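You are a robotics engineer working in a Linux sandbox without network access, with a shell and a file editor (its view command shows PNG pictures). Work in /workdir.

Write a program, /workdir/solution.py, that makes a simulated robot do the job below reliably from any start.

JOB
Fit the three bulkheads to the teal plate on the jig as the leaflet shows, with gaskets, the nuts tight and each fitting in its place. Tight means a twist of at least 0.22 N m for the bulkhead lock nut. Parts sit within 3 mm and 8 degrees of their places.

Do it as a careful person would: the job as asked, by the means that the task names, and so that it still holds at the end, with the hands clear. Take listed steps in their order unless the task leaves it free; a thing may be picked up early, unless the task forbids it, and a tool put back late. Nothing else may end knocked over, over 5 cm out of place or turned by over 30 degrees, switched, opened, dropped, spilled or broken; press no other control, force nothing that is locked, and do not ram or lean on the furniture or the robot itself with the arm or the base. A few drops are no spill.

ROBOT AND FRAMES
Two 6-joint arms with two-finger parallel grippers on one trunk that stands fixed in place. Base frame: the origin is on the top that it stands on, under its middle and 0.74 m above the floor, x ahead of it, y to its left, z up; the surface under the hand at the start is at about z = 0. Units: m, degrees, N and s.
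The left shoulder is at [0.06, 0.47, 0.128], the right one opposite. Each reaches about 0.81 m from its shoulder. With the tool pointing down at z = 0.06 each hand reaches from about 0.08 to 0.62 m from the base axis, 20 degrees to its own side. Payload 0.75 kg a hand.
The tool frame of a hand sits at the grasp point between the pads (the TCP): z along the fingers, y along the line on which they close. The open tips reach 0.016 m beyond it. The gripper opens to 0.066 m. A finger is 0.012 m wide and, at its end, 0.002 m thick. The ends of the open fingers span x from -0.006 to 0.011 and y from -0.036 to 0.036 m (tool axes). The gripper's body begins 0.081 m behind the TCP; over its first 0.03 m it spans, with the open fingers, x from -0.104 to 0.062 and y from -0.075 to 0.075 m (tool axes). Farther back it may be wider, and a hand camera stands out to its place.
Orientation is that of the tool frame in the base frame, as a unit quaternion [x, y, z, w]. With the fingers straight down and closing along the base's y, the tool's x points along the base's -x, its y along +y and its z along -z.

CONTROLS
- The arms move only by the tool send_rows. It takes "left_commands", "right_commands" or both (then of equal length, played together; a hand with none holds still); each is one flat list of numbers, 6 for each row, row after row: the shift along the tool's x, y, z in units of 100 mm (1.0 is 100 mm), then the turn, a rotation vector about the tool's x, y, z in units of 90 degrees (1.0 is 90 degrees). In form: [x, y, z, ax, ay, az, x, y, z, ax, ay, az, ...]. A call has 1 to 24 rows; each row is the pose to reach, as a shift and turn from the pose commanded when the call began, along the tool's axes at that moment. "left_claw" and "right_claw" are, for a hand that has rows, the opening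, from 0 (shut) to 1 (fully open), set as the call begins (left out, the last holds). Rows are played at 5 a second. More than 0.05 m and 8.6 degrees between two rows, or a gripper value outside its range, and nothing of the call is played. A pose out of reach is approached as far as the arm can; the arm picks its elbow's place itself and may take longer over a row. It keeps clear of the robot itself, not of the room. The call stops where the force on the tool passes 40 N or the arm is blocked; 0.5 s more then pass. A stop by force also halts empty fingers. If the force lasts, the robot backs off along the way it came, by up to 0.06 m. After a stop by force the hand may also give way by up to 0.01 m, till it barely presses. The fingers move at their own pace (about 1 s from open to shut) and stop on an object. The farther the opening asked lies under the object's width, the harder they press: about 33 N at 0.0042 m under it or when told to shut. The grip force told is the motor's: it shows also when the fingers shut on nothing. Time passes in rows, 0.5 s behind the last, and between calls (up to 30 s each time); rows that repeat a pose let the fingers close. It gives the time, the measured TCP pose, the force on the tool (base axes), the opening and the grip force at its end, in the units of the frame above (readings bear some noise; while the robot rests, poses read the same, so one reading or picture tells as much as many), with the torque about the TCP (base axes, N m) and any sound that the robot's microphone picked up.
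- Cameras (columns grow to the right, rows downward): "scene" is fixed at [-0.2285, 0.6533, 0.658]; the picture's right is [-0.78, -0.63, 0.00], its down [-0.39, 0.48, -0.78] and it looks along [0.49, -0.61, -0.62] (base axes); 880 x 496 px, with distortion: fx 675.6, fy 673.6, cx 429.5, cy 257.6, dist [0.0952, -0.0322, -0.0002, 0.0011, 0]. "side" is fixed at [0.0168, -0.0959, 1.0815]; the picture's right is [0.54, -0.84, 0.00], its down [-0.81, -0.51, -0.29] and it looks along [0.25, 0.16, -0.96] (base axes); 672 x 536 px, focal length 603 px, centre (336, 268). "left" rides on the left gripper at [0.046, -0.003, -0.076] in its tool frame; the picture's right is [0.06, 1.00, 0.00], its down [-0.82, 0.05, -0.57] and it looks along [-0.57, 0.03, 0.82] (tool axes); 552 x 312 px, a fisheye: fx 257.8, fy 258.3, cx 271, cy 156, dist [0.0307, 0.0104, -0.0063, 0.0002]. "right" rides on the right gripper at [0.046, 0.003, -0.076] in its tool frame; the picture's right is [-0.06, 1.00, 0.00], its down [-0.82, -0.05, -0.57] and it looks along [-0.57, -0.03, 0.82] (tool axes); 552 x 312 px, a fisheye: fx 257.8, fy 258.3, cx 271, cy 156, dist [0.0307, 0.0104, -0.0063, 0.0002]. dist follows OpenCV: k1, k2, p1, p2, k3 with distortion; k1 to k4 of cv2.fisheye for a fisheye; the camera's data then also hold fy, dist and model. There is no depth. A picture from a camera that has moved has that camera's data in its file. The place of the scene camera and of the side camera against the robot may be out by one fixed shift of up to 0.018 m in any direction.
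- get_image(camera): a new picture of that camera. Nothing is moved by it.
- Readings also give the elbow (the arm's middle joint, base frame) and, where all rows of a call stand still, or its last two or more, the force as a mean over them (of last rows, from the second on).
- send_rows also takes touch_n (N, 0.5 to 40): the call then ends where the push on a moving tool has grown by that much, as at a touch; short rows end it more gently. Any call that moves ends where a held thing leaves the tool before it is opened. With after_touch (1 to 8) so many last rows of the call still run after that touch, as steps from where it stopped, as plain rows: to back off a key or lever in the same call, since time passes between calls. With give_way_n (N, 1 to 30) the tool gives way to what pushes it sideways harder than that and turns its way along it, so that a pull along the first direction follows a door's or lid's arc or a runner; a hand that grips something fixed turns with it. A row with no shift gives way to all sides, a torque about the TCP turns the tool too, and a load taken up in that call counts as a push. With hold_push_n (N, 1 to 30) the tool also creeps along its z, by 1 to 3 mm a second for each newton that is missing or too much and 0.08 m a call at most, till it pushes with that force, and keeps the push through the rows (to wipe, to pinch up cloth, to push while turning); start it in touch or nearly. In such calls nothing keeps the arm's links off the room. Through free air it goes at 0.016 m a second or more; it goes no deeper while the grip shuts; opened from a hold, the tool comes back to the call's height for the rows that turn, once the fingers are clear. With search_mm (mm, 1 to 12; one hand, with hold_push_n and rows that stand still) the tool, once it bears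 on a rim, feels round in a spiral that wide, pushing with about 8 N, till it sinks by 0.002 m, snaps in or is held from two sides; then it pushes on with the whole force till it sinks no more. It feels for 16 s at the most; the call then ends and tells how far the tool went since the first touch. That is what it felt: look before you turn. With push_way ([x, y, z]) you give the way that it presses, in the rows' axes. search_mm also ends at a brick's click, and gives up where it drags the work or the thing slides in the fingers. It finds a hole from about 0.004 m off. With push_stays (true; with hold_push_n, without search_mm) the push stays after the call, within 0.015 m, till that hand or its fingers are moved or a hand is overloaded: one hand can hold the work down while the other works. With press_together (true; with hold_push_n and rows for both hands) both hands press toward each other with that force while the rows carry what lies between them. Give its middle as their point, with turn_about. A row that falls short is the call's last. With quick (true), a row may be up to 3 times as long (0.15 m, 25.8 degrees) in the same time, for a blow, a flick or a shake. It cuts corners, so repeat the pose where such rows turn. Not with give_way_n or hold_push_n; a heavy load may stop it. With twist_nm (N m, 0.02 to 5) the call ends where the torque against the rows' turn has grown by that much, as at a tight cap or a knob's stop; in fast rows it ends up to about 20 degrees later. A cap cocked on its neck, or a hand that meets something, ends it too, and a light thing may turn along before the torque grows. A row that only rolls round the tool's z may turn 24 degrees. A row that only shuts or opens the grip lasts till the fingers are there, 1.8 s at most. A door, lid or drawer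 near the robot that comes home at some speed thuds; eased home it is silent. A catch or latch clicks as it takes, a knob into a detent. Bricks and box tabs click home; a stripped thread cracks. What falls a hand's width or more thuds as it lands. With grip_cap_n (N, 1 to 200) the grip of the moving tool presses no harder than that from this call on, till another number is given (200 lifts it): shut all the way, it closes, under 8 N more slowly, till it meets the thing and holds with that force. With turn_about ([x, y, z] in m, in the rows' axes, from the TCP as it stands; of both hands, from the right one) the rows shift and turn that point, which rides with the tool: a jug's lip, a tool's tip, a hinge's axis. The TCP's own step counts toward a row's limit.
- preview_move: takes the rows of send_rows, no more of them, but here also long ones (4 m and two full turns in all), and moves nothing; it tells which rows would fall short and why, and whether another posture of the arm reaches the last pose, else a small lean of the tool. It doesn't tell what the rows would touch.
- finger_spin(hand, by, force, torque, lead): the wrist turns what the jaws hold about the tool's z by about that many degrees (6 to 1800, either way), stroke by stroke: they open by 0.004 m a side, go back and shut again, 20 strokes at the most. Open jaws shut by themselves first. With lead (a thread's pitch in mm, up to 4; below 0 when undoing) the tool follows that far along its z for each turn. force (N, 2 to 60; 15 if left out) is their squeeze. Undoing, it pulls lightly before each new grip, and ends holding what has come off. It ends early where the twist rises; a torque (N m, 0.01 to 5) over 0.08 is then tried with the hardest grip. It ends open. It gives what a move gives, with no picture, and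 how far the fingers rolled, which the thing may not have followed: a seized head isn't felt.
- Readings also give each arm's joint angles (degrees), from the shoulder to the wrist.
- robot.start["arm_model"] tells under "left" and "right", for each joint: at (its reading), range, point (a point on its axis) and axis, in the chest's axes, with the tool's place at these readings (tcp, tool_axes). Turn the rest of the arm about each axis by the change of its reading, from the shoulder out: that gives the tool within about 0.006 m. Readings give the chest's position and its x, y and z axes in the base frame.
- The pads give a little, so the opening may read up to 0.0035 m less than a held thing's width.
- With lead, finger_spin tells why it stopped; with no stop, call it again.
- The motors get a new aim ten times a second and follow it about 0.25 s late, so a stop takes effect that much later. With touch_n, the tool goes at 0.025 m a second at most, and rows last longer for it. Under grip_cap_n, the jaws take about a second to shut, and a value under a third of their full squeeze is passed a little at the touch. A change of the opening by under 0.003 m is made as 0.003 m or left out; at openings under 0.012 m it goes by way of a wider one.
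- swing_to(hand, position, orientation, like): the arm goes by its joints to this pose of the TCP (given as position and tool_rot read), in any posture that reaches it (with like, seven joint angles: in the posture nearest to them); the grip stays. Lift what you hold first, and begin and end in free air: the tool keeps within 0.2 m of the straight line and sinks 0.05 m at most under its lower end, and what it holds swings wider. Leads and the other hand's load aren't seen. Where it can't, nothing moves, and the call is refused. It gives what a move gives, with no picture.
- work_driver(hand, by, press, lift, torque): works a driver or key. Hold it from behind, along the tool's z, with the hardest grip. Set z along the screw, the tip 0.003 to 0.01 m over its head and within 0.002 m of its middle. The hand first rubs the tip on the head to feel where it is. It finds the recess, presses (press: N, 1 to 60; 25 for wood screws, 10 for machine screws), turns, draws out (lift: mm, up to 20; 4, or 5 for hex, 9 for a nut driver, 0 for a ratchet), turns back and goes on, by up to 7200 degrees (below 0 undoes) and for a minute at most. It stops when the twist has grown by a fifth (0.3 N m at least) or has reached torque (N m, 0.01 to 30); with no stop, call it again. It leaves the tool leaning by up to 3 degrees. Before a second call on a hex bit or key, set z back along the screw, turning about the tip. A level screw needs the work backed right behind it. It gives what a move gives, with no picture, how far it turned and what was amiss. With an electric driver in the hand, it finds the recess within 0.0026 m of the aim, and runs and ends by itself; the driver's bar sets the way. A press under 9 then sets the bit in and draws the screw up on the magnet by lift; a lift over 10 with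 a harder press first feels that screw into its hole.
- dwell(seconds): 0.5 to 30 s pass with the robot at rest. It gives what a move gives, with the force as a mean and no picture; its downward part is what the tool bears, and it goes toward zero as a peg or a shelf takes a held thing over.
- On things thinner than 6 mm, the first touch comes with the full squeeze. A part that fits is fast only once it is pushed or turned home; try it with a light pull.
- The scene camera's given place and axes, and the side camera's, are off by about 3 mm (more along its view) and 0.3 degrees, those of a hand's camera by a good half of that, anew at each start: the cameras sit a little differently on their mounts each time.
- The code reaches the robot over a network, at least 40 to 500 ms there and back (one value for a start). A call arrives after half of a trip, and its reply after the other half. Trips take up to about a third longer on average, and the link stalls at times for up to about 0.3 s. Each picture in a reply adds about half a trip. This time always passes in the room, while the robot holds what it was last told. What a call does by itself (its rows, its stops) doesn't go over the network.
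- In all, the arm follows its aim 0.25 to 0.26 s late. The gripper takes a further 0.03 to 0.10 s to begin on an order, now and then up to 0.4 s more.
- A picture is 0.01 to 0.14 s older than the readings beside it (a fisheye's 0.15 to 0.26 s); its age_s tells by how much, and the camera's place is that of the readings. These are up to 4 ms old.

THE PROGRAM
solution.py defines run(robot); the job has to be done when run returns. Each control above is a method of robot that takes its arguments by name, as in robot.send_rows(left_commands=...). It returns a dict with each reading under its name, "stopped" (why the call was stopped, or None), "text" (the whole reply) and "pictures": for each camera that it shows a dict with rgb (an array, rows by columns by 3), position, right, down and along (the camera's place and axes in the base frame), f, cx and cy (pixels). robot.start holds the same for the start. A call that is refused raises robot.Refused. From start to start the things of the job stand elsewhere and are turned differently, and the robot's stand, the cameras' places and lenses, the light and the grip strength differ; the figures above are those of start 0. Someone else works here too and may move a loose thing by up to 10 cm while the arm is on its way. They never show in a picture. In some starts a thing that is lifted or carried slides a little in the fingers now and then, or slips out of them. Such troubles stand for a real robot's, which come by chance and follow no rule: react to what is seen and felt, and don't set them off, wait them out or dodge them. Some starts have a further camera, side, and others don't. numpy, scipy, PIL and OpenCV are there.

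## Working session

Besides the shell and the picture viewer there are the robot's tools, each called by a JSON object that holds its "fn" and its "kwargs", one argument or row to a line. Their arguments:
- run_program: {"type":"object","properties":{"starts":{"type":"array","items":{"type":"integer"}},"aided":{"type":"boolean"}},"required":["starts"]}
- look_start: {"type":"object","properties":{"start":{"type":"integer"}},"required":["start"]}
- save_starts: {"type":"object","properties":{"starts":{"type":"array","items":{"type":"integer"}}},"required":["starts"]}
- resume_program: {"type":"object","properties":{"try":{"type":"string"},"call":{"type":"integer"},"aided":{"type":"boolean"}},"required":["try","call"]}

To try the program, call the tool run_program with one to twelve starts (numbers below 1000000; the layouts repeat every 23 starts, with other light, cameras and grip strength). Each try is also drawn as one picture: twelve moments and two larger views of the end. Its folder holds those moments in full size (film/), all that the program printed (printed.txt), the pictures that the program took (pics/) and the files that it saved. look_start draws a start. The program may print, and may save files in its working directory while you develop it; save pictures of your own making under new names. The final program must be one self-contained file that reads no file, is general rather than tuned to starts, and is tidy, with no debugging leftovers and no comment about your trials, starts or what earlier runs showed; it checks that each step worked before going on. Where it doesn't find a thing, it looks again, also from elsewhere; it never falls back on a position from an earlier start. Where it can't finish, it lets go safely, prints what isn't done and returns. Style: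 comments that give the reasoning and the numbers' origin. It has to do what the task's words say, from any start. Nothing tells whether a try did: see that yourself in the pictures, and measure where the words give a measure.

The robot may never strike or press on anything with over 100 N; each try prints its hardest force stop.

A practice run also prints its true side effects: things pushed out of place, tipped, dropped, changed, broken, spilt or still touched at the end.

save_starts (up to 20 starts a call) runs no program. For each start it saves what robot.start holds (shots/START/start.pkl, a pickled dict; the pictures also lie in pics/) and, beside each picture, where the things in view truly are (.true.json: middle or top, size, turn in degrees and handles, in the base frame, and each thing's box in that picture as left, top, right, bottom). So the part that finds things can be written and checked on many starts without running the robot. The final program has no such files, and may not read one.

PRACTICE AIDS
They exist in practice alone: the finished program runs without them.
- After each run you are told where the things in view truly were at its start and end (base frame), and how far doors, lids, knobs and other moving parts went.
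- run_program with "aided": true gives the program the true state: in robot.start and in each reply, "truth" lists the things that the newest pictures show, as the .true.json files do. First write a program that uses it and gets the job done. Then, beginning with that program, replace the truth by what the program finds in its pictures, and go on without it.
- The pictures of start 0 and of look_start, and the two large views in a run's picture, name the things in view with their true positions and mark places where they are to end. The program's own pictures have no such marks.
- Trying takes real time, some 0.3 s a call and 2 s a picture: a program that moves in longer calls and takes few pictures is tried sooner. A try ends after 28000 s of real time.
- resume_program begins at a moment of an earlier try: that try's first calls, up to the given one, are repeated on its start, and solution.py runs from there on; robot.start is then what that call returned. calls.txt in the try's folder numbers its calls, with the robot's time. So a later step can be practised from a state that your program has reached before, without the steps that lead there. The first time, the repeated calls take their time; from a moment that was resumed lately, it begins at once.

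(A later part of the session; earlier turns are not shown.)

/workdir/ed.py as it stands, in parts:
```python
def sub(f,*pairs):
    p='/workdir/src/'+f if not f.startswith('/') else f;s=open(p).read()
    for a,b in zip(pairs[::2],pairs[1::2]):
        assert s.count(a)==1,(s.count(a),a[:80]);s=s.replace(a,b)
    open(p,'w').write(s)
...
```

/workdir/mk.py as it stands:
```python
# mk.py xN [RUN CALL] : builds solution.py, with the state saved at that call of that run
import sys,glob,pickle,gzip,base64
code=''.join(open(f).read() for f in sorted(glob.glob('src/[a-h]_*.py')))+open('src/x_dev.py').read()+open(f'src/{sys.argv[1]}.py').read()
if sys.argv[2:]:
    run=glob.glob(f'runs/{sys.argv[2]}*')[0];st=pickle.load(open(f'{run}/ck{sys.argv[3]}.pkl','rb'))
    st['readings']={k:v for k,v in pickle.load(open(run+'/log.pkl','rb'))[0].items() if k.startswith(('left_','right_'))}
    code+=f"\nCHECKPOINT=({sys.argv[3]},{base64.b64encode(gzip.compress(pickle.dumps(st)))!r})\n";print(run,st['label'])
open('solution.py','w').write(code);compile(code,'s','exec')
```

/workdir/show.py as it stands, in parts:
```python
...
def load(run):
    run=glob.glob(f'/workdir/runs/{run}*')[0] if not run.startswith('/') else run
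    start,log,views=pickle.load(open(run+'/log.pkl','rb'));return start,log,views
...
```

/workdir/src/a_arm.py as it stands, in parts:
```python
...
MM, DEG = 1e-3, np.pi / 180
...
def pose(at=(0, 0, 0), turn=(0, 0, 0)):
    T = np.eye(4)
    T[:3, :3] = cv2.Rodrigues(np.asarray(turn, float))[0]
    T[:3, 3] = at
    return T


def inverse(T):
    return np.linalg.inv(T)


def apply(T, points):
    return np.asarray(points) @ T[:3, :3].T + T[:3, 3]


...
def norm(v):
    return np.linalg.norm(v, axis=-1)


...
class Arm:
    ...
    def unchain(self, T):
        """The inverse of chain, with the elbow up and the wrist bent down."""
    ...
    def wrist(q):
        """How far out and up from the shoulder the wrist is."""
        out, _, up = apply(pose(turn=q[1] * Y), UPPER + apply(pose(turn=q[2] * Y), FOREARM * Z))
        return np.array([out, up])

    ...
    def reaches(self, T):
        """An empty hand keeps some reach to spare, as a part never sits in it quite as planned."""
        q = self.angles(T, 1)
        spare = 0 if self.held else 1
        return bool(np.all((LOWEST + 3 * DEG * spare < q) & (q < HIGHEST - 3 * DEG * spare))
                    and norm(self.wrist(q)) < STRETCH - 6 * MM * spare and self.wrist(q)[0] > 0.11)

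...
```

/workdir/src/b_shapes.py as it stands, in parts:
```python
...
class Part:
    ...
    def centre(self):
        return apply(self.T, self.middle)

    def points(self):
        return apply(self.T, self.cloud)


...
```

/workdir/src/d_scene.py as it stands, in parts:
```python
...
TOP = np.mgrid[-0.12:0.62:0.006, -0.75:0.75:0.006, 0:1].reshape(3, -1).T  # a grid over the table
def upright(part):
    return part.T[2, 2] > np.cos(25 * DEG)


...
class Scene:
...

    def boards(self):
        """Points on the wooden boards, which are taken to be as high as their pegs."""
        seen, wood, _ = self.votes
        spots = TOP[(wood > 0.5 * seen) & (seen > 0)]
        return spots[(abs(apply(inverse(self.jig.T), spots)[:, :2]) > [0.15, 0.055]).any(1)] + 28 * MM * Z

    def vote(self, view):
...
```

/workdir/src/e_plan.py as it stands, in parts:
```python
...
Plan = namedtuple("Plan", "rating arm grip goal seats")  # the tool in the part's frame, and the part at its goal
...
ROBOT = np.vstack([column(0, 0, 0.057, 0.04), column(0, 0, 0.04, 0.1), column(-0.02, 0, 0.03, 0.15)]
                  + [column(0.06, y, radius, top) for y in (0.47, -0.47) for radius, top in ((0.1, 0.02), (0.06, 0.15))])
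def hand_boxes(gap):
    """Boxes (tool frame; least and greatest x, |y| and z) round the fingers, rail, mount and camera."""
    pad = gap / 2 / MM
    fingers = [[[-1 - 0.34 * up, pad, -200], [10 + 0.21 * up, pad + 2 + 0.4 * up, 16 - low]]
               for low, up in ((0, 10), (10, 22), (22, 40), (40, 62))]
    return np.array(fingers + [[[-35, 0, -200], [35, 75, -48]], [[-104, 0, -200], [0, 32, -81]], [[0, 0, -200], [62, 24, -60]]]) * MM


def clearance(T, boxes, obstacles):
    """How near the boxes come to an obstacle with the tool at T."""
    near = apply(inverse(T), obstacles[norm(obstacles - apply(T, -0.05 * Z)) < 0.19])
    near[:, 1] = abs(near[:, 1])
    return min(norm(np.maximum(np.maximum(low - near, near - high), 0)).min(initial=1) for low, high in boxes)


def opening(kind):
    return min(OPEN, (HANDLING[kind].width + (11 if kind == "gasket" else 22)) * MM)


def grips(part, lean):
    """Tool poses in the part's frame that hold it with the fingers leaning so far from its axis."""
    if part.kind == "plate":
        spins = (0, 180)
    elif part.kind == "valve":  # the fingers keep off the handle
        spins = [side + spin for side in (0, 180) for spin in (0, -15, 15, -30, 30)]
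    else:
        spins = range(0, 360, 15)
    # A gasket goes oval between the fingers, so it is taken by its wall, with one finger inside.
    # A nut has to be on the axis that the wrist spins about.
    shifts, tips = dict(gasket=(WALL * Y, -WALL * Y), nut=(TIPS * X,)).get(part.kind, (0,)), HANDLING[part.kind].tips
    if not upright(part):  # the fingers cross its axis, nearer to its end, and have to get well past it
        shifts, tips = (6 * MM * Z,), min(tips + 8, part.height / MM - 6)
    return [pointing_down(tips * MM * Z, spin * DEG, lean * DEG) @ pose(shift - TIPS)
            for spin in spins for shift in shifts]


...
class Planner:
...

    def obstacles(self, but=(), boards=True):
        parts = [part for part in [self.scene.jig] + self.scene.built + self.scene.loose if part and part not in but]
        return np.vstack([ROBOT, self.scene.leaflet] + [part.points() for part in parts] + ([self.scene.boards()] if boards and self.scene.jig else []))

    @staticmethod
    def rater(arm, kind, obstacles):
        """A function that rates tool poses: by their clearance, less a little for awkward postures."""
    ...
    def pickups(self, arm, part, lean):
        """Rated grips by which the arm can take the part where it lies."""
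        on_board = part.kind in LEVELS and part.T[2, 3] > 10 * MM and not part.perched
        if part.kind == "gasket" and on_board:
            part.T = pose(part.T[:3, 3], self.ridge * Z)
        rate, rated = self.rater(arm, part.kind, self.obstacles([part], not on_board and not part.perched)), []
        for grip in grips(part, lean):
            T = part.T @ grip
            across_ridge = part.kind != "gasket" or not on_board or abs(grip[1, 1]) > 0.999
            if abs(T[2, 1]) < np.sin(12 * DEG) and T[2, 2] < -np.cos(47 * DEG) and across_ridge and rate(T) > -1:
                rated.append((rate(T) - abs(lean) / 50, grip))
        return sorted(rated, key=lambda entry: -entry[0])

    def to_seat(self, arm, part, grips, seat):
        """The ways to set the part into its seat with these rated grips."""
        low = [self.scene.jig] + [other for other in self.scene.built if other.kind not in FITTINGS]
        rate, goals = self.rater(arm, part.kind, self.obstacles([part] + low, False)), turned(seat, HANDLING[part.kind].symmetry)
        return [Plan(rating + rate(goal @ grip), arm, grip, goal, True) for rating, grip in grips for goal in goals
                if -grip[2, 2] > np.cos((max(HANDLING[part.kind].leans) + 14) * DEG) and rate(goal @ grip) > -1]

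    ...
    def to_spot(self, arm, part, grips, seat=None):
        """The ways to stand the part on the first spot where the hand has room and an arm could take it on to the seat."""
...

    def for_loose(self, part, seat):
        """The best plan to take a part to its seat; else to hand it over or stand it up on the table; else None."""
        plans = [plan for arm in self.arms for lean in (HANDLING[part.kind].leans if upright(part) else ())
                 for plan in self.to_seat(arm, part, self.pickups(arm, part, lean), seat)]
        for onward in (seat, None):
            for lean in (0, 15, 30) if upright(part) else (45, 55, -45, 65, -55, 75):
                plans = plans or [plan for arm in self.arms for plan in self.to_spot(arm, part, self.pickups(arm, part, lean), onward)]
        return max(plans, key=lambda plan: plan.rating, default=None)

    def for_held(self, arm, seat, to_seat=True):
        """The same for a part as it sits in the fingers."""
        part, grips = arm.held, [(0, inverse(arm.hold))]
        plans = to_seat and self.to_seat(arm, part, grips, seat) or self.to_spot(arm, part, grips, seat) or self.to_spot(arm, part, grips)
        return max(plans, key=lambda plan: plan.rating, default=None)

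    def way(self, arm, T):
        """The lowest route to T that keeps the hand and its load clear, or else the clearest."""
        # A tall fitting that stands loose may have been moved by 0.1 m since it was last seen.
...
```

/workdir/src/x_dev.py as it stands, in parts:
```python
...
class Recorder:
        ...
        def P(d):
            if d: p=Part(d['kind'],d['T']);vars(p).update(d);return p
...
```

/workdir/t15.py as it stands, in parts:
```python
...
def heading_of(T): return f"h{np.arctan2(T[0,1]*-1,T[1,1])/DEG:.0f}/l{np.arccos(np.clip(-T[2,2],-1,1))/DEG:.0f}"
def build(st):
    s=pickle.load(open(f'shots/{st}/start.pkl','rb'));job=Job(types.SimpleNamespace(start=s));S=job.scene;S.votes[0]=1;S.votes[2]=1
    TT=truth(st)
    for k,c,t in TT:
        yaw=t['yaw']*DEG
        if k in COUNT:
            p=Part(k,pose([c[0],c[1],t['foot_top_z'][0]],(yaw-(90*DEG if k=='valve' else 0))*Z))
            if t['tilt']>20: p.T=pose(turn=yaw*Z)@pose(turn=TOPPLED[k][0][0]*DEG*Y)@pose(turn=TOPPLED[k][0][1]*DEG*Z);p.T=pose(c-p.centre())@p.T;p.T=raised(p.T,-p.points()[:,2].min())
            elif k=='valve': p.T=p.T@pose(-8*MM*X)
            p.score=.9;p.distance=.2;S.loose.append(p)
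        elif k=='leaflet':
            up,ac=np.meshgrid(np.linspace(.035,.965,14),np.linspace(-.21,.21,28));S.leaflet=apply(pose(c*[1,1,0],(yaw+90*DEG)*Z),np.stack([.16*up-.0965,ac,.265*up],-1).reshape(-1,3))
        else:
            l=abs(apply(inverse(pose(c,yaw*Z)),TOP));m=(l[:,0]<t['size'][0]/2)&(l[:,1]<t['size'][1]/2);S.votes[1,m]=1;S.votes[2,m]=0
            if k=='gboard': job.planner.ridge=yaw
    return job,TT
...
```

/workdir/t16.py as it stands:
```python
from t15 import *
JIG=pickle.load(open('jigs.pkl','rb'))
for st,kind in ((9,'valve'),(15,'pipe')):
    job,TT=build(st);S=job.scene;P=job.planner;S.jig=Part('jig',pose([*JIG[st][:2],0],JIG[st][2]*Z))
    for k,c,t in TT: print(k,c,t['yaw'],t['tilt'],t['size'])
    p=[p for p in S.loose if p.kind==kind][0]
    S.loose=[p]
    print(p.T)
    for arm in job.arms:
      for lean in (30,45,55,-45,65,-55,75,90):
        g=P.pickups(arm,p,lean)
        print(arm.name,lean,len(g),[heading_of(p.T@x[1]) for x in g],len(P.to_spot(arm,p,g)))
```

View /workdir/runs/026_start9/pics/000_scene.png

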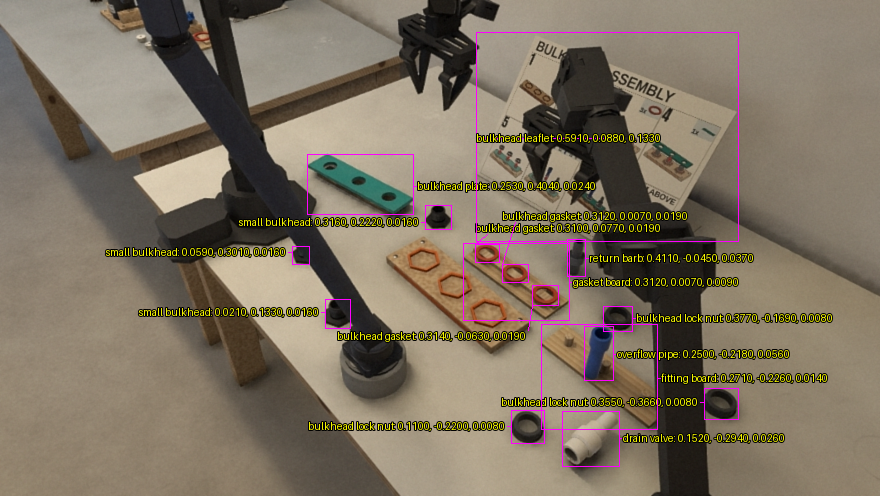

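View /workdir/runs/026_start9/pics/000_side.png

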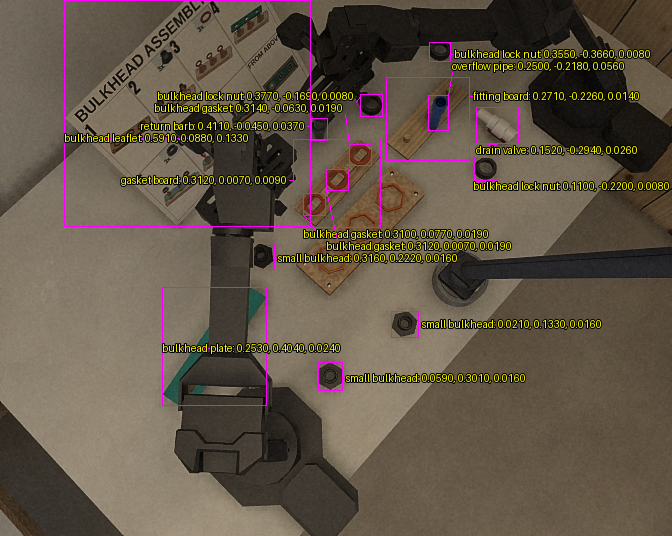

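```bash
cd /workdir && cat ed.py && python - <<'E'
from ed import *
sub('src/d_scene.py','''        """Points on the wooden boards, which are taken to be as high as their pegs."""
        seen, wood, _ = self.votes
        spots = TOP[(wood > 0.5 * seen) & (seen > 0)]
        return spots[(abs(apply(inverse(self.jig.T), spots)[:, :2]) > [0.15, 0.055]).any(1)] + 28 * MM * Z
''','''        """Points on the wooden boards, taken to be so high at the rim; along the middle may be 28 mm pegs."""
        seen, wood, _ = self.votes
        boards = (wood > 0.5 * seen) & (seen > 0) & (abs(apply(inverse(self.jig.T), TOP)[:, :2]) > [0.15, 0.055]).any(1)
        inland = cKDTree(TOP[~boards]).query(TOP[boards])[0]
        return TOP[boards] + np.where(inland > 15 * MM, 28 * MM, rim)[:, None] * Z
''')
sub('src/d_scene.py','def boards(self):','def boards(self, rim=20 * MM):')
sub('src/e_plan.py','''    def obstacles(self, but=(), boards=True):
        parts = [part for part in [self.scene.jig] + self.scene.built + self.scene.loose if part and part not in but]
        return np.vstack([ROBOT, self.scene.leaflet] + [part.points() for part in parts] + ([self.scene.boards()] if boards and self.scene.jig else []))
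''','''    def obstacles(self, but=(), rim=20 * MM):
        """Points on all that is known to stand about. The plate's rest is 20 mm high, the other boards 8."""
        parts = [part for part in [self.scene.jig] + self.scene.built + self.scene.loose if part and part not in but]
        boards = [self.scene.boards(rim)] if rim and self.scene.jig else []
        return np.vstack([ROBOT, self.scene.leaflet] + [part.points() for part in parts] + boards)
''')
sub('src/e_plan.py','''        rate, rated = self.rater(arm, part.kind, self.obstacles([part], not on_board and not part.perched)), []
''','''        rim = None if on_board or part.perched else (20 if part.kind == "bulkhead" else 8) * MM
        rate, rated = self.rater(arm, part.kind, self.obstacles([part], rim)), []
''')
sub('src/e_plan.py','self.obstacles([part] + low, False)','self.obstacles([part] + low, None)')
sub('src/e_plan.py','''    def for_loose(self, part, seat):''','''    def to_lie(self, arm, part, grips):
        """The ways to lay a toppled part down again so that an arm has room to stand it up."""
        obstacles = self.obstacles([part])
        rate, about_middle = self.rater(arm, part.kind, obstacles), pose(part.centre() * [-1, -1, 0]) @ part.rest
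        for spot in self.spots(part)[::7] if grips else ():
            plans = []
            for turn in range(0, 360, 30) if 0.2 < norm((spot - arm.shoulder)[:2]) < 0.5 else ():
                laid = Part(part.kind, pose(spot, turn * DEG * Z) @ about_middle)
                ways = [Plan(rating + rate(laid.T @ grip), arm, grip, laid.T, False) for rating, grip in grips if rate(laid.T @ grip) > 0.3]
                if ways and cKDTree(laid.points()[:, :2]).query(obstacles[:, :2])[0].min() > 25 * MM:
                    plans += ways * any(self.to_spot(arm, laid, self.pickups(arm, laid, lean)) for lean in RAISING[:2])
            if plans:
                return plans
        return []

    def for_loose(self, part, seat):''')
sub('src/e_plan.py','(45, 55, -45, 65, -55, 75):','RAISING:')
sub('src/e_plan.py','''        return max(plans, key=lambda plan: plan.rating, default=None)

    def for_held''','''        for lean in () if upright(part) else (90, 75, 105, -75, -105):
            plans = plans or [plan for arm in self.arms for plan in self.to_lie(arm, part, self.pickups(arm, part, lean), part.T)]
        return max(plans, key=lambda plan: plan.rating, default=None)

    def for_held''')
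sub('src/e_plan.py','def to_lie(self, arm, part, grips):','def to_lie(self, arm, part, grips, rest):')
sub('src/e_plan.py','pose(part.centre() * [-1, -1, 0]) @ part.rest','pose(apply(rest, part.middle) * [-1, -1, 0]) @ rest')
sub('src/e_plan.py','''ROOMY = ''','''RAISING = (55, -45, 65, -55, 75)  # leans for standing a part up; the hand takes the other half of the right angle when it picks
ROOMY = ''')
E
python t15.py 1 2 3 7 9 12 15 17; python t16.py | grep -E '^(left|right)'
```

```text
def sub(f,*pairs):
    p='/workdir/src/'+f if not f.startswith('/') else f;s=open(p).read()
    for a,b in zip(pairs[::2],pairs[1::2]):
        assert s.count(a)==1,(s.count(a),a[:80]);s=s.replace(a,b)
    open(p,'w').write(s)
def between(f,a,b,new):
    p='/workdir/src/'+f;s=open(p).read();i=s.index(a);j=s.index(b,i+1) if b else len(s);open(p,'w').write(s[:i]+new+s[j:])
1 0.16,0.00 bulL bulL bulL gasL gasL gasR plaL nutR nutR nutR barR pipR valR(34,0)L 2
2 0.20,-0.00 bulL bulL bulL15 gasL gasR gasR plaL nutR(10,0)L nutR nutR barL(10,0)R pipR valR(10,0)L 2
3 0.21,-0.00 bulL bulL bulR gasL gasR gasR plaL nutR(10,-4)L nutR nutR barR pipR valR(10,-4)L 2
7 0.21,-0.15 bulL bulR15 bulR gasR gasR gasR plaR30 nutR nutR nutR barR pipR valR 2
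9 0.21,0.05 bulL bulL bulL gasL gasL gasR plaL nutR(10,-4)L nutR nutR barR pipR val NONE 2
12 0.21,-0.15 bulL bulR bulR gasR gasR gasR plaR30 nutR nutR nutR barR pipR valR 2
15 0.20,-0.05 bulL bulL bulL15 gasL gasR gasR plaL nutR nutR nutR barR15(40,-4)R pip NONE valR 2
17 0.21,0.05 bulL bulL bulL gasL gasL gasR plaL nutR(10,-4)L nutR nutR barL pipR valR(10,-4)L 2
left 30 0 [] 0
left 45 0 [] 0
left 55 0 [] 0
left -45 0 [] 0
left 65 0 [] 0
left -55 0 [] 0
left 75 0 [] 0
left 90 0 [] 0
right 30 0 [] 0
right 45 0 [] 0
right 55 0 [] 0
right -45 0 [] 0
right 65 0 [] 0
right -55 0 [] 0
right 75 0 [] 0
right 90 0 [] 0
left 30 0 [] 0
left 45 0 [] 0
left 55 0 [] 0
left -45 0 [] 0
left 65 0 [] 0
left -55 0 [] 0
left 75 0 [] 0
left 90 0 [] 0
right 30 0 [] 0
right 45 0 [] 0
right 55 0 [] 0
right -45 0 [] 0
right 65 0 [] 0
right -55 0 [] 0
right 75 0 [] 0
right 90 1 ['h-114/l3'] 1Traceback (most recent call last):
  File "<stdin>", line 2, in <module>
  File "/workdir/ed.py", line 2, in sub
    p='/workdir/src/'+f if not f.startswith('/') else f;s=open(p).read()
                                                          ~~~~^^^
FileNotFoundError: [Errno 2] No such file or directory: '/workdir/src/src/d_scene.py'
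```

```bash
cd /workdir && python - <<'E'
from ed import *
sub('d_scene.py','''        """Points on the wooden boards, which are taken to be as high as their pegs."""
        seen, wood, _ = self.votes
        spots = TOP[(wood > 0.5 * seen) & (seen > 0)]
        return spots[(abs(apply(inverse(self.jig.T), spots)[:, :2]) > [0.15, 0.055]).any(1)] + 28 * MM * Z
''','''        """Points on the wooden boards, taken to be so high at the rim; along the middle may be 28 mm pegs."""
        seen, wood, _ = self.votes
        boards = (wood > 0.5 * seen) & (seen > 0) & (abs(apply(inverse(self.jig.T), TOP)[:, :2]) > [0.15, 0.055]).any(1)
        inland = cKDTree(TOP[~boards]).query(TOP[boards])[0]
        return TOP[boards] + np.where(inland > 15 * MM, 28 * MM, rim)[:, None] * Z
''','def boards(self):','def boards(self, rim=20 * MM):')
sub('e_plan.py','''    def obstacles(self, but=(), boards=True):
        parts = [part for part in [self.scene.jig] + self.scene.built + self.scene.loose if part and part not in but]
        return np.vstack([ROBOT, self.scene.leaflet] + [part.points() for part in parts] + ([self.scene.boards()] if boards and self.scene.jig else []))
''','''    def obstacles(self, but=(), rim=20 * MM):
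        """Points on all that is known to stand about. The plate's rest is 20 mm high, the other boards 8."""
        parts = [part for part in [self.scene.jig] + self.scene.built + self.scene.loose if part and part not in but]
        boards = [self.scene.boards(rim)] if rim and self.scene.jig else []
        return np.vstack([ROBOT, self.scene.leaflet] + [part.points() for part in parts] + boards)
''','''        rate, rated = self.rater(arm, part.kind, self.obstacles([part], not on_board and not part.perched)), []
''','''        rim = None if on_board or part.perched else (20 if part.kind == "bulkhead" else 8) * MM
        rate, rated = self.rater(arm, part.kind, self.obstacles([part], rim)), []
''','self.obstacles([part] + low, False)','self.obstacles([part] + low, None)',
'''    def for_loose(self, part, seat):''','''    def to_lie(self, arm, part, grips):
        """The ways to lay a toppled part down again so that the arm has room to stand it up."""
        obstacles = self.obstacles([part])
        rate = self.rater(arm, part.kind, obstacles)
        lying = pose(-np.r_[part.centre()[:2], part.points()[:, 2].min()]) @ part.T
        for spot in self.spots(part)[::7] if grips else ():
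            plans = []
            for turn in range(0, 360, 30) if 0.2 < norm((spot - arm.shoulder)[:2]) < 0.5 else ():
                laid = Part(part.kind, pose(spot, turn * DEG * Z) @ lying)
                ways = [Plan(rating + rate(laid.T @ grip), arm, grip, laid.T, False) for rating, grip in grips if rate(laid.T @ grip) > 0.3]
                if ways and cKDTree(laid.points()[:, :2]).query(obstacles[:, :2])[0].min() > 25 * MM:
                    plans += ways * any(self.to_spot(arm, laid, self.pickups(arm, laid, lean)) for lean in RAISING[:2])
            if plans:
                return plans
        return []

    def for_loose(self, part, seat):''','(45, 55, -45, 65, -55, 75):','RAISING:',
'''        return max(plans, key=lambda plan: plan.rating, default=None)

    def for_held''','''        for lean in () if upright(part) else (90, -90, 75, -75, 105, -105):
            plans = plans or [plan for arm in self.arms for plan in self.to_lie(arm, part, self.pickups(arm, part, lean))]
        return max(plans, key=lambda plan: plan.rating, default=None)

    def for_held''','''ROOMY = ''','''RAISING = (55, -45, 65, -55, 75)  # leans for standing a part up: the rest of the right angle is the lean of the pick
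ROOMY = ''',
'''        plans = to_seat and self.to_seat(arm, part, grips, seat) or self.to_spot(arm, part, grips, seat) or self.to_spot(arm, part, grips)
''','''        plans = to_seat and self.to_seat(arm, part, grips, seat)
        if arm.hold[2, 2] < -np.cos((max(RAISING) + 8) * DEG):
            plans = plans or self.to_spot(arm, part, grips, seat) or self.to_spot(arm, part, grips)
        plans = plans or self.to_lie(arm, part, grips)
''')
E
python t15.py 1 2 3 7 9 12 15 17; python t16.py | grep -E '^(right)'
```

```text
1 0.16,0.00 bulL bulL bulL gasL gasL gasR plaL nutR nutR nutR barR pipR valR(34,0)L 2
2 0.20,-0.00 bulL bulL bulL15 gasL gasR gasR plaL nutR(10,0)L nutR nutR barL(10,0)R pipR valR(10,0)L 3
3 0.21,-0.00 bulL bulL bulR gasL gasR gasR plaL nutR(10,-4)L nutR nutR barR pipR valR(10,-4)L 3
7 0.21,-0.15 bulL bulR15 bulR gasR gasR gasR plaR30 nutR nutR nutR barR pipR valR 2
9 0.21,0.05 bulL bulL bulL gasL gasL gasR plaL nutR(10,-4)L nutR nutR barR pipR val NONE 3
12 0.21,-0.15 bulL bulR bulR gasR gasR gasR plaR30 nutR nutR nutR barR pipR valR 2
15 0.20,-0.05 bulL bulL bulL15 gasL gasR gasR plaL nutR nutR nutR barR15(40,-4)R pipR55(40,-4)R valR 3
17 0.21,0.05 bulL bulL bulL gasL gasL gasR plaL nutR(10,-4)L nutR nutR barL pipR valR(10,-4)L 3
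right 30 0 [] 0
right 45 0 [] 0
right 55 0 [] 0
right -45 0 [] 0
right 65 0 [] 0
right -55 0 [] 0
right 75 0 [] 0
right 90 0 [] 0
right 30 0 [] 0
right 45 0 [] 0
right 55 1 ['h-114/l32'] 4
right -45 0 [] 0
right 65 1 ['h-114/l22'] 3
right -55 1 ['h66/l32'] 4
right 75 1 ['h-114/l12'] 2
right 90 1 ['h-114/l3'] 1
```

```bash
cd /workdir && cat > t16.py <<'E'
from t15 import *
JIG=pickle.load(open('jigs.pkl','rb'))
for st,kind in ((9,'valve'),):
    job,TT=build(st);S=job.scene;P=job.planner;S.jig=Part('jig',pose([*JIG[st][:2],0],JIG[st][2]*Z))
    p=[p for p in S.loose if p.kind==kind][0]
    S.loose=[p]
    arm=job.arms[1];obs=P.obstacles([p],8*MM)
    for lean in (55,65,75,90,105,120,-55,-75,-90,-105):
        for g in grips(p,lean):
            T=p.T@g
            if T[2,2]<-.5 and abs(T[2,1])<.4: print(lean,heading_of(T),round(T[2,1],2),T[:3,3],(arm.unchain(T)/DEG).round(),arm.wrist(arm.unchain(T)),arm.reaches(T),round(clearance(T,hand_boxes(opening(kind)),obs)*1e3))
    print(job.robot.start['arm_model']['right'])
E
python t16.py
```

```text
{'at': [55.93, 41.21, 0.0, 28.83, 0.01, 110.43, 55.84], 'range': [[-175.0, 175.0], [-104.0, 70.0], [0.0, 0.0], [2.0, 178.0], [-175.0, 175.0], [-105.0, 126.0], [-175.0, 175.0]], 'point': [[0.06, -0.47, -0.048], [0.06, -0.47, 0.0], [0.06, -0.47, 0.0], [0.1958, -0.2692, 0.1865], [0.3011, -0.1134, 0.2548], [0.3538, -0.0356, 0.2889], [0.3533, -0.0363, 0.1842]], 'axis': [[0.0, 0.0, 1.0], [-0.8284, 0.5602, 0.0], [0.0, 0.0, 0.0], [-0.8284, 0.5602, 0.0], [0.5265, 0.7786, 0.3414], [-0.8284, 0.5601, 0.0002], [-0.0048, -0.0067, -1.0]], 'slides': [False, False, False, False, False, False, False], 'tcp': [0.3529, -0.0369, 0.0892], 'tool_axes': [[-1.0, -0.0008, 0.004], [-0.0009, 1.0, -0.0067], [-0.004, -0.0067, -1.0]]}
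```

```bash
cd /workdir && python - <<'E'
from ed import *
sub('e_plan.py','elif part.kind == "valve":  # the fingers keep off the handle','elif part.kind == "valve" and upright(part):  # the fingers keep off the handle','min(tips + 8, part.height','min(tips + 11, part.height')
E
python t16.py | head -30; python t15.py 9 15; sed -i 's/TOPPLED\[k\]\[0\]\[1\]\*DEG/0/' t15.py; python t15.py 9
```

```text
55 h-89/l41 -0.39 [ 0.15 -0.34  0.02] [  7. -10. 160.  45.  58.  69.] [0.15 0.05] True 9
55 h-89/l36 -0.14 [ 0.15 -0.34  0.02] [  9. -24. 167.  49.  51.  64.] [0.11 0.06] True 0
55 h-89/l36 0.12 [ 0.14 -0.34  0.02] [ 14. -39. 174.  52.  43.  62.] [0.07 0.06] False 0
55 h-89/l41 0.37 [ 0.14 -0.34  0.02] [ 34. -59. 181.  43.  27.  83.] [0.03 0.05] False 0
65 h-89/l33 -0.39 [ 0.15 -0.34  0.02] [ 17. -13. 157.  37.  57.  85.] [0.17 0.06] True 19
65 h-89/l26 -0.14 [ 0.15 -0.34  0.03] [ 24. -27. 164.  37.  47.  88.] [0.12 0.08] True 0
65 h-89/l26 0.12 [ 0.14 -0.34  0.03] [ 37. -42. 170.  29.  34. 103.] [0.08 0.08] False 0
65 h-89/l33 0.37 [ 0.14 -0.34  0.02] [ 71. -52. 176. -23.  26. 173.] [0.05 0.06] False 0
75 h-89/l27 -0.39 [ 0.15 -0.34  0.03] [ 27. -13. 153.  28.  57. 100.] [0.19 0.08] True 27
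75 h-89/l17 -0.14 [ 0.15 -0.34  0.03] [ 36. -26. 159.  23.  47. 110.] [0.14 0.09] True 14
75 h-89/l17 0.12 [ 0.14 -0.34  0.03] [ 53. -37. 165.   6.  36. 137.] [0.1  0.09] False 0
75 h-89/l26 0.37 [ 0.14 -0.34  0.03] [  82.  -41.  170.  -33.   36. -167.] [0.08 0.08] False 0
90 h-89/l23 -0.39 [ 0.15 -0.33  0.03] [ 40.  -8. 146.  16.  61. 118.] [0.22 0.08] True 26
90 h-89/l8 -0.14 [ 0.15 -0.33  0.03] [ 50. -19. 152.   8.  52. 134.] [0.18 0.1 ] True 22
90 h-89/l7 0.12 [ 0.14 -0.33  0.03] [ 66. -26. 157.  -9.  46. 161.] [0.15 0.1 ] True 0
90 h-89/l22 0.37 [ 0.14 -0.33  0.03] [  87.  -26.  161.  -30.   48. -163.] [0.14 0.08] True 0
105 h-89/l27 -0.39 [ 0.15 -0.33  0.03] [ 50.  -1. 140.   7.  68. 131.] [0.25 0.08] True 25
105 h-89/l17 -0.14 [ 0.15 -0.33  0.03] [ 60.  -9. 145.  -1.  61. 148.] [0.22 0.09] True 38
105 h-89/l17 0.12 [ 0.14 -0.33  0.03] [ 73. -13. 149. -13.  57. 171.] [0.2  0.09] False 16
105 h-89/l26 0.37 [ 0.14 -0.33  0.03] [  87.  -12.  152.  -26.   58. -163.] [0.19 0.08] True 14
120 h-89/l37 -0.39 [ 0.15 -0.33  0.03] [ 58.   7. 133.   0.  77. 140.] [0.29 0.06] True 23
120 h-89/l31 -0.14 [ 0.15 -0.33  0.03] [ 66.   2. 137.  -6.  71. 156.] [0.27 0.07] True 37
120 h-89/l31 0.12 [ 0.14 -0.33  0.03] [ 76.  -1. 141. -14.  69. 175.] [0.25 0.07] False 41
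120 h-89/l37 0.37 [ 0.14 -0.33  0.03] [  86.    0.  143.  -23.   69. -164.] [0.24 0.06] False 40
-55 h91/l41 0.39 [ 0.15 -0.33  0.03] [   9.  -11.  160.   46.   59. -109.] [0.16 0.05] True 9
-55 h91/l36 0.14 [ 0.15 -0.33  0.03] [  12.  -25.  167.   49.   51. -113.] [0.11 0.06] True 0
-55 h91/l36 -0.12 [ 0.14 -0.33  0.03] [  18.  -40.  174.   52.   41. -113.] [0.07 0.06] False 0
-55 h91/l41 -0.37 [ 0.14 -0.33  0.03] [ 43. -59. 180.  34.  23. -82.] [0.03 0.05] False 0
-75 h91/l27 0.39 [ 0.15 -0.33  0.03] [ 29. -12. 152.  29.  57. -79.] [0.19 0.08] True 27
-75 h91/l17 0.14 [ 0.15 -0.33  0.03] [ 38. -25. 158.  23.  46. -68.] [0.14 0.09] True 20
9 0.21,0.05 bulL bulL bulL gasL gasL gasR plaL nutR(10,-4)L nutR nutR barR pipR valR75(40,4)L 2
15 0.20,-0.05 bulL bulL bulL15 gasL gasR gasR plaL nutR nutR nutR barR15(40,-4)R pipR55(40,-4)R valR 2
9 0.21,0.05 bulL bulL bulL gasL gasL gasR plaL nutR(10,-4)L nutR nutR barR pipR valR75(39,3)L 2
```

```bash
cd /workdir && python mk.py x13
```

```text
(no output)
```

{"fn": "run_program", "kwargs": {
  "starts": [2,9,15,12],
  "aided": true
}}

```text
start 2: the program ran to its end; ended at 2158 s after 1297 calls; force stops 0; side effects: none; picture: runs/027_start2/film.png
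truly, at the start (base frame, m): bulkhead plate middle [0.25, 0.306, 0.024], turned -91.0 degrees; small bulkhead middle [0.121, 0.145, 0.016], turned -59.0 degrees; bulkhead gasket middle [0.31, 0.066, 0.019], turned -92.0 degrees; small bulkhead middle [0.385, 0.342, 0.016], turned -12.0 degrees; bulkhead gasket middle [0.308, -0.004, 0.019], turned -92.0 degrees; small bulkhead middle [0.156, 0.309, 0.016], turned 153.0 degrees; bulkhead gasket middle [0.305, -0.074, 0.019], turned -92.0 degrees; drain valve middle [0.236, -0.269, 0.044], turned -11.0 degrees; overflow pipe middle [0.369, -0.214, 0.056], turned -174.0 degrees; return barb middle [0.392, 0.031, 0.037], turned -55.0 degrees; bulkhead lock nut middle [0.328, -0.452, 0.008], turned 159.0 degrees; bulkhead lock nut middle [-0.017, -0.22, 0.008], turned 19.0 degrees; bulkhead lock nut middle [0.221, -0.348, 0.008], turned 33.0 degrees; gasket board middle [0.308, -0.004, 0.009], turned -92.0 degrees; plate rest middle [0.25, 0.306, 0.01], turned -91.0 degrees; bulkhead leaflet middle [0.569, 0.105, 0.133], turned -81.0 degrees
truly, at the end (base frame, m): bulkhead plate middle [0.145, 0.026, 0.024], turned -137.0 degrees; small bulkhead middle [0.207, -0.085, 0.034], turned -90.0 degrees; bulkhead gasket middle [0.208, 0.084, 0.032], turned 172.0 degrees; small bulkhead middle [0.207, 0.084, 0.038], turned -150.0 degrees; bulkhead gasket middle [0.209, -0.001, 0.028], turned -102.0 degrees; small bulkhead middle [0.209, 0.0, 0.034], turned 150.0 degrees; bulkhead gasket middle [0.207, -0.085, 0.028], turned -114.0 degrees; drain valve middle [0.236, -0.269, 0.044], turned -11.0 degrees; overflow pipe middle [0.369, -0.214, 0.056], turned -174.0 degrees; return barb middle [0.392, 0.031, 0.037], turned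 -55.0 degrees; bulkhead lock nut middle [0.328, -0.452, 0.008], turned 159.0 degrees; bulkhead lock nut middle [0.205, 0.083, 0.049], turned -168.0 degrees; bulkhead lock nut middle [0.078, 0.09, 0.008], turned 61.0 degrees; plate rest middle [0.25, 0.306, 0.01], turned -91.0 degrees; fitting board middle [0.378, -0.248, 0.014], turned -111.0 degrees
FAILED the nut could not be fitted

start 9: the program did not end by itself; ended at 2742 s after 1425 calls; force stops 0; side effects: none; picture: runs/027_start9/film.png
truly, at the start (base frame, m): bulkhead plate middle [0.253, 0.404, 0.024], turned -80.0 degrees; small bulkhead middle [0.021, 0.133, 0.016], turned 147.0 degrees; bulkhead gasket middle [0.31, 0.077, 0.019], turned -89.0 degrees; small bulkhead middle [0.059, 0.301, 0.016], turned 163.0 degrees; bulkhead gasket middle [0.312, 0.007, 0.019], turned -89.0 degrees; small bulkhead middle [0.316, 0.222, 0.016], turned -129.0 degrees; bulkhead gasket middle [0.314, -0.063, 0.019], turned -89.0 degrees; drain valve middle [0.152, -0.294, 0.026], turned -89.0 degrees; overflow pipe middle [0.25, -0.218, 0.056], turned -163.0 degrees; return barb middle [0.411, -0.045, 0.037], turned -170.0 degrees; bulkhead lock nut middle [0.11, -0.22, 0.008], turned 27.0 degrees; bulkhead lock nut middle [0.355, -0.366, 0.008], turned -24.0 degrees; bulkhead lock nut middle [0.377, -0.169, 0.008], turned -66.0 degrees; gasket board middle [0.312, 0.007, 0.009], turned -89.0 degrees; bulkhead leaflet middle [0.591, 0.088, 0.133], turned -87.0 degrees; fitting board middle [0.271, -0.226, 0.014], turned -89.0 degrees
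truly, at the end (base frame, m): bulkhead plate middle [0.208, 0.05, 0.034], turned -89.0 degrees; small bulkhead middle [0.208, -0.035, 0.034], turned 149.0 degrees; bulkhead gasket middle [0.209, 0.135, 0.028], turned -79.0 degrees; small bulkhead middle [0.208, 0.135, 0.034], turned -153.0 degrees; bulkhead gasket middle [0.209, 0.05, 0.028], turned -95.0 degrees; small bulkhead middle [0.208, 0.05, 0.034], turned -153.0 degrees; bulkhead gasket middle [0.208, -0.035, 0.028], turned -92.0 degrees; drain valve middle [0.092, -0.018, 0.026], turned -160.0 degrees; overflow pipe middle [0.208, 0.05, 0.08], turned -130.0 degrees; return barb middle [0.208, -0.034, 0.069], turned -140.0 degrees; bulkhead lock nut middle [0.208, 0.05, 0.045], turned 3.0 degrees; bulkhead lock nut middle [0.208, -0.035, 0.045], turned -158.0 degrees; bulkhead lock nut middle [0.208, 0.135, 0.045], turned -100.0 degrees; plate rest middle [0.253, 0.404, 0.01], turned -80.0 degrees; fitting board middle [0.271, -0.226, 0.014], turned -89.0 degrees
FAILED the valve could not be fitted

start 15: the program ran to its end; ended at 1567 s after 791 calls; force stops 1, the hardest at 40 N; side effects: none; picture: runs/027_start15/film.png
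truly, at the start (base frame, m): bulkhead plate middle [0.255, 0.247, 0.024], turned -89.0 degrees; small bulkhead middle [0.482, 0.185, 0.016], turned 123.0 degrees; bulkhead gasket middle [0.311, 0.046, 0.019], turned -93.0 degrees; small bulkhead middle [0.11, 0.226, 0.016], turned -90.0 degrees; bulkhead gasket middle [0.308, -0.024, 0.019], turned -93.0 degrees; small bulkhead middle [0.132, 0.117, 0.016], turned -174.0 degrees; bulkhead gasket middle [0.305, -0.094, 0.019], turned -93.0 degrees; drain valve middle [0.133, -0.184, 0.044], turned -103.0 degrees; overflow pipe middle [0.384, -0.273, 0.012], turned -114.0 degrees; return barb middle [0.421, 0.016, 0.037], turned 41.0 degrees; bulkhead lock nut middle [0.453, -0.438, 0.008], turned -61.0 degrees; bulkhead lock nut middle [0.414, -0.169, 0.008], turned 82.0 degrees; bulkhead lock nut middle [0.157, -0.347, 0.008], turned -109.0 degrees; plate rest middle [0.255, 0.247, 0.01], turned -89.0 degrees; gasket board middle [0.308, -0.024, 0.009], turned -93.0 degrees; fitting board middle [0.299, -0.293, 0.014], turned -103.0 degrees
truly, at the end (base frame, m): bulkhead plate middle [0.209, -0.05, 0.034], turned -90.0 degrees; small bulkhead middle [0.208, -0.05, 0.034], turned 88.0 degrees; bulkhead gasket middle [0.208, 0.035, 0.028], turned -92.0 degrees; small bulkhead middle [0.208, 0.035, 0.034], turned -93.0 degrees; bulkhead gasket middle [0.208, -0.05, 0.028], turned -96.0 degrees; small bulkhead middle [0.208, -0.135, 0.034], turned -93.0 degrees; bulkhead gasket middle [0.208, -0.136, 0.028], turned -141.0 degrees; drain valve middle [0.2, 0.034, 0.076], turned -83.0 degrees; overflow pipe middle [0.208, -0.05, 0.08], turned 86.0 degrees; return barb middle [0.208, -0.135, 0.069], turned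 60.0 degrees; bulkhead lock nut middle [0.208, -0.135, 0.045], turned -8.0 degrees; bulkhead lock nut middle [0.208, 0.035, 0.045], turned 105.0 degrees; bulkhead lock nut middle [0.208, -0.05, 0.045], turned -101.0 degrees; fitting board middle [0.299, -0.293, 0.014], turned -103.0 degrees; plate rest middle [0.255, 0.247, 0.01], turned -89.0 degrees
ALL DONE

start 12: the program did not end by itself; ended at 1742 s after 772 calls; force stops 1, the hardest at 40 N; side effects: none; picture: runs/027_start12/film.png
truly, at the start (base frame, m): bulkhead plate middle [0.251, 0.131, 0.024], turned -89.0 degrees; small bulkhead middle [0.373, -0.002, 0.016], turned -15.0 degrees; bulkhead gasket middle [0.315, -0.08, 0.019], turned -90.0 degrees; small bulkhead middle [0.401, -0.107, 0.016], turned -127.0 degrees; bulkhead gasket middle [0.315, -0.15, 0.019], turned -90.0 degrees; small bulkhead middle [0.045, 0.141, 0.016], turned 55.0 degrees; bulkhead gasket middle [0.315, -0.22, 0.019], turned -90.0 degrees; drain valve middle [0.392, -0.219, 0.044], turned 8.0 degrees; overflow pipe middle [0.318, -0.29, 0.048], turned -40.0 degrees; return barb middle [0.183, -0.367, 0.037], turned 98.0 degrees; bulkhead lock nut middle [0.347, -0.405, 0.008], turned -100.0 degrees; bulkhead lock nut middle [0.154, -0.613, 0.008], turned 66.0 degrees; bulkhead lock nut middle [0.096, -0.223, 0.008], turned -23.0 degrees; plate rest middle [0.251, 0.131, 0.01], turned -89.0 degrees; gasket board middle [0.315, -0.15, 0.009], turned -90.0 degrees; bulkhead leaflet middle [0.563, -0.102, 0.133], turned -93.0 degrees
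truly, at the end (base frame, m): bulkhead plate middle [0.251, 0.131, 0.024], turned -89.0 degrees; small bulkhead middle [0.208, -0.151, 0.034], turned -30.0 degrees; bulkhead gasket middle [0.208, -0.065, 0.028], turned -91.0 degrees; small bulkhead middle [0.208, -0.236, 0.034], turned -90.0 degrees; bulkhead gasket middle [0.209, -0.151, 0.028], turned -109.0 degrees; small bulkhead middle [0.208, -0.065, 0.034], turned 90.0 degrees; bulkhead gasket middle [0.208, -0.236, 0.028], turned 63.0 degrees; drain valve middle [0.392, -0.219, 0.044], turned 8.0 degrees; overflow pipe middle [0.318, -0.29, 0.048], turned -40.0 degrees; return barb middle [0.183, -0.367, 0.037], turned 98.0 degrees; bulkhead lock nut middle [0.347, -0.405, 0.008], turned -100.0 degrees; bulkhead lock nut middle [0.154, -0.613, 0.008], turned 66.0 degrees; bulkhead lock nut middle [0.096, -0.223, 0.008], turned -23.0 degrees; fitting board middle [0.275, -0.43, 0.014], turned -90.0 degrees; plate rest middle [0.251, 0.131, 0.01], turned -89.0 degrees
```

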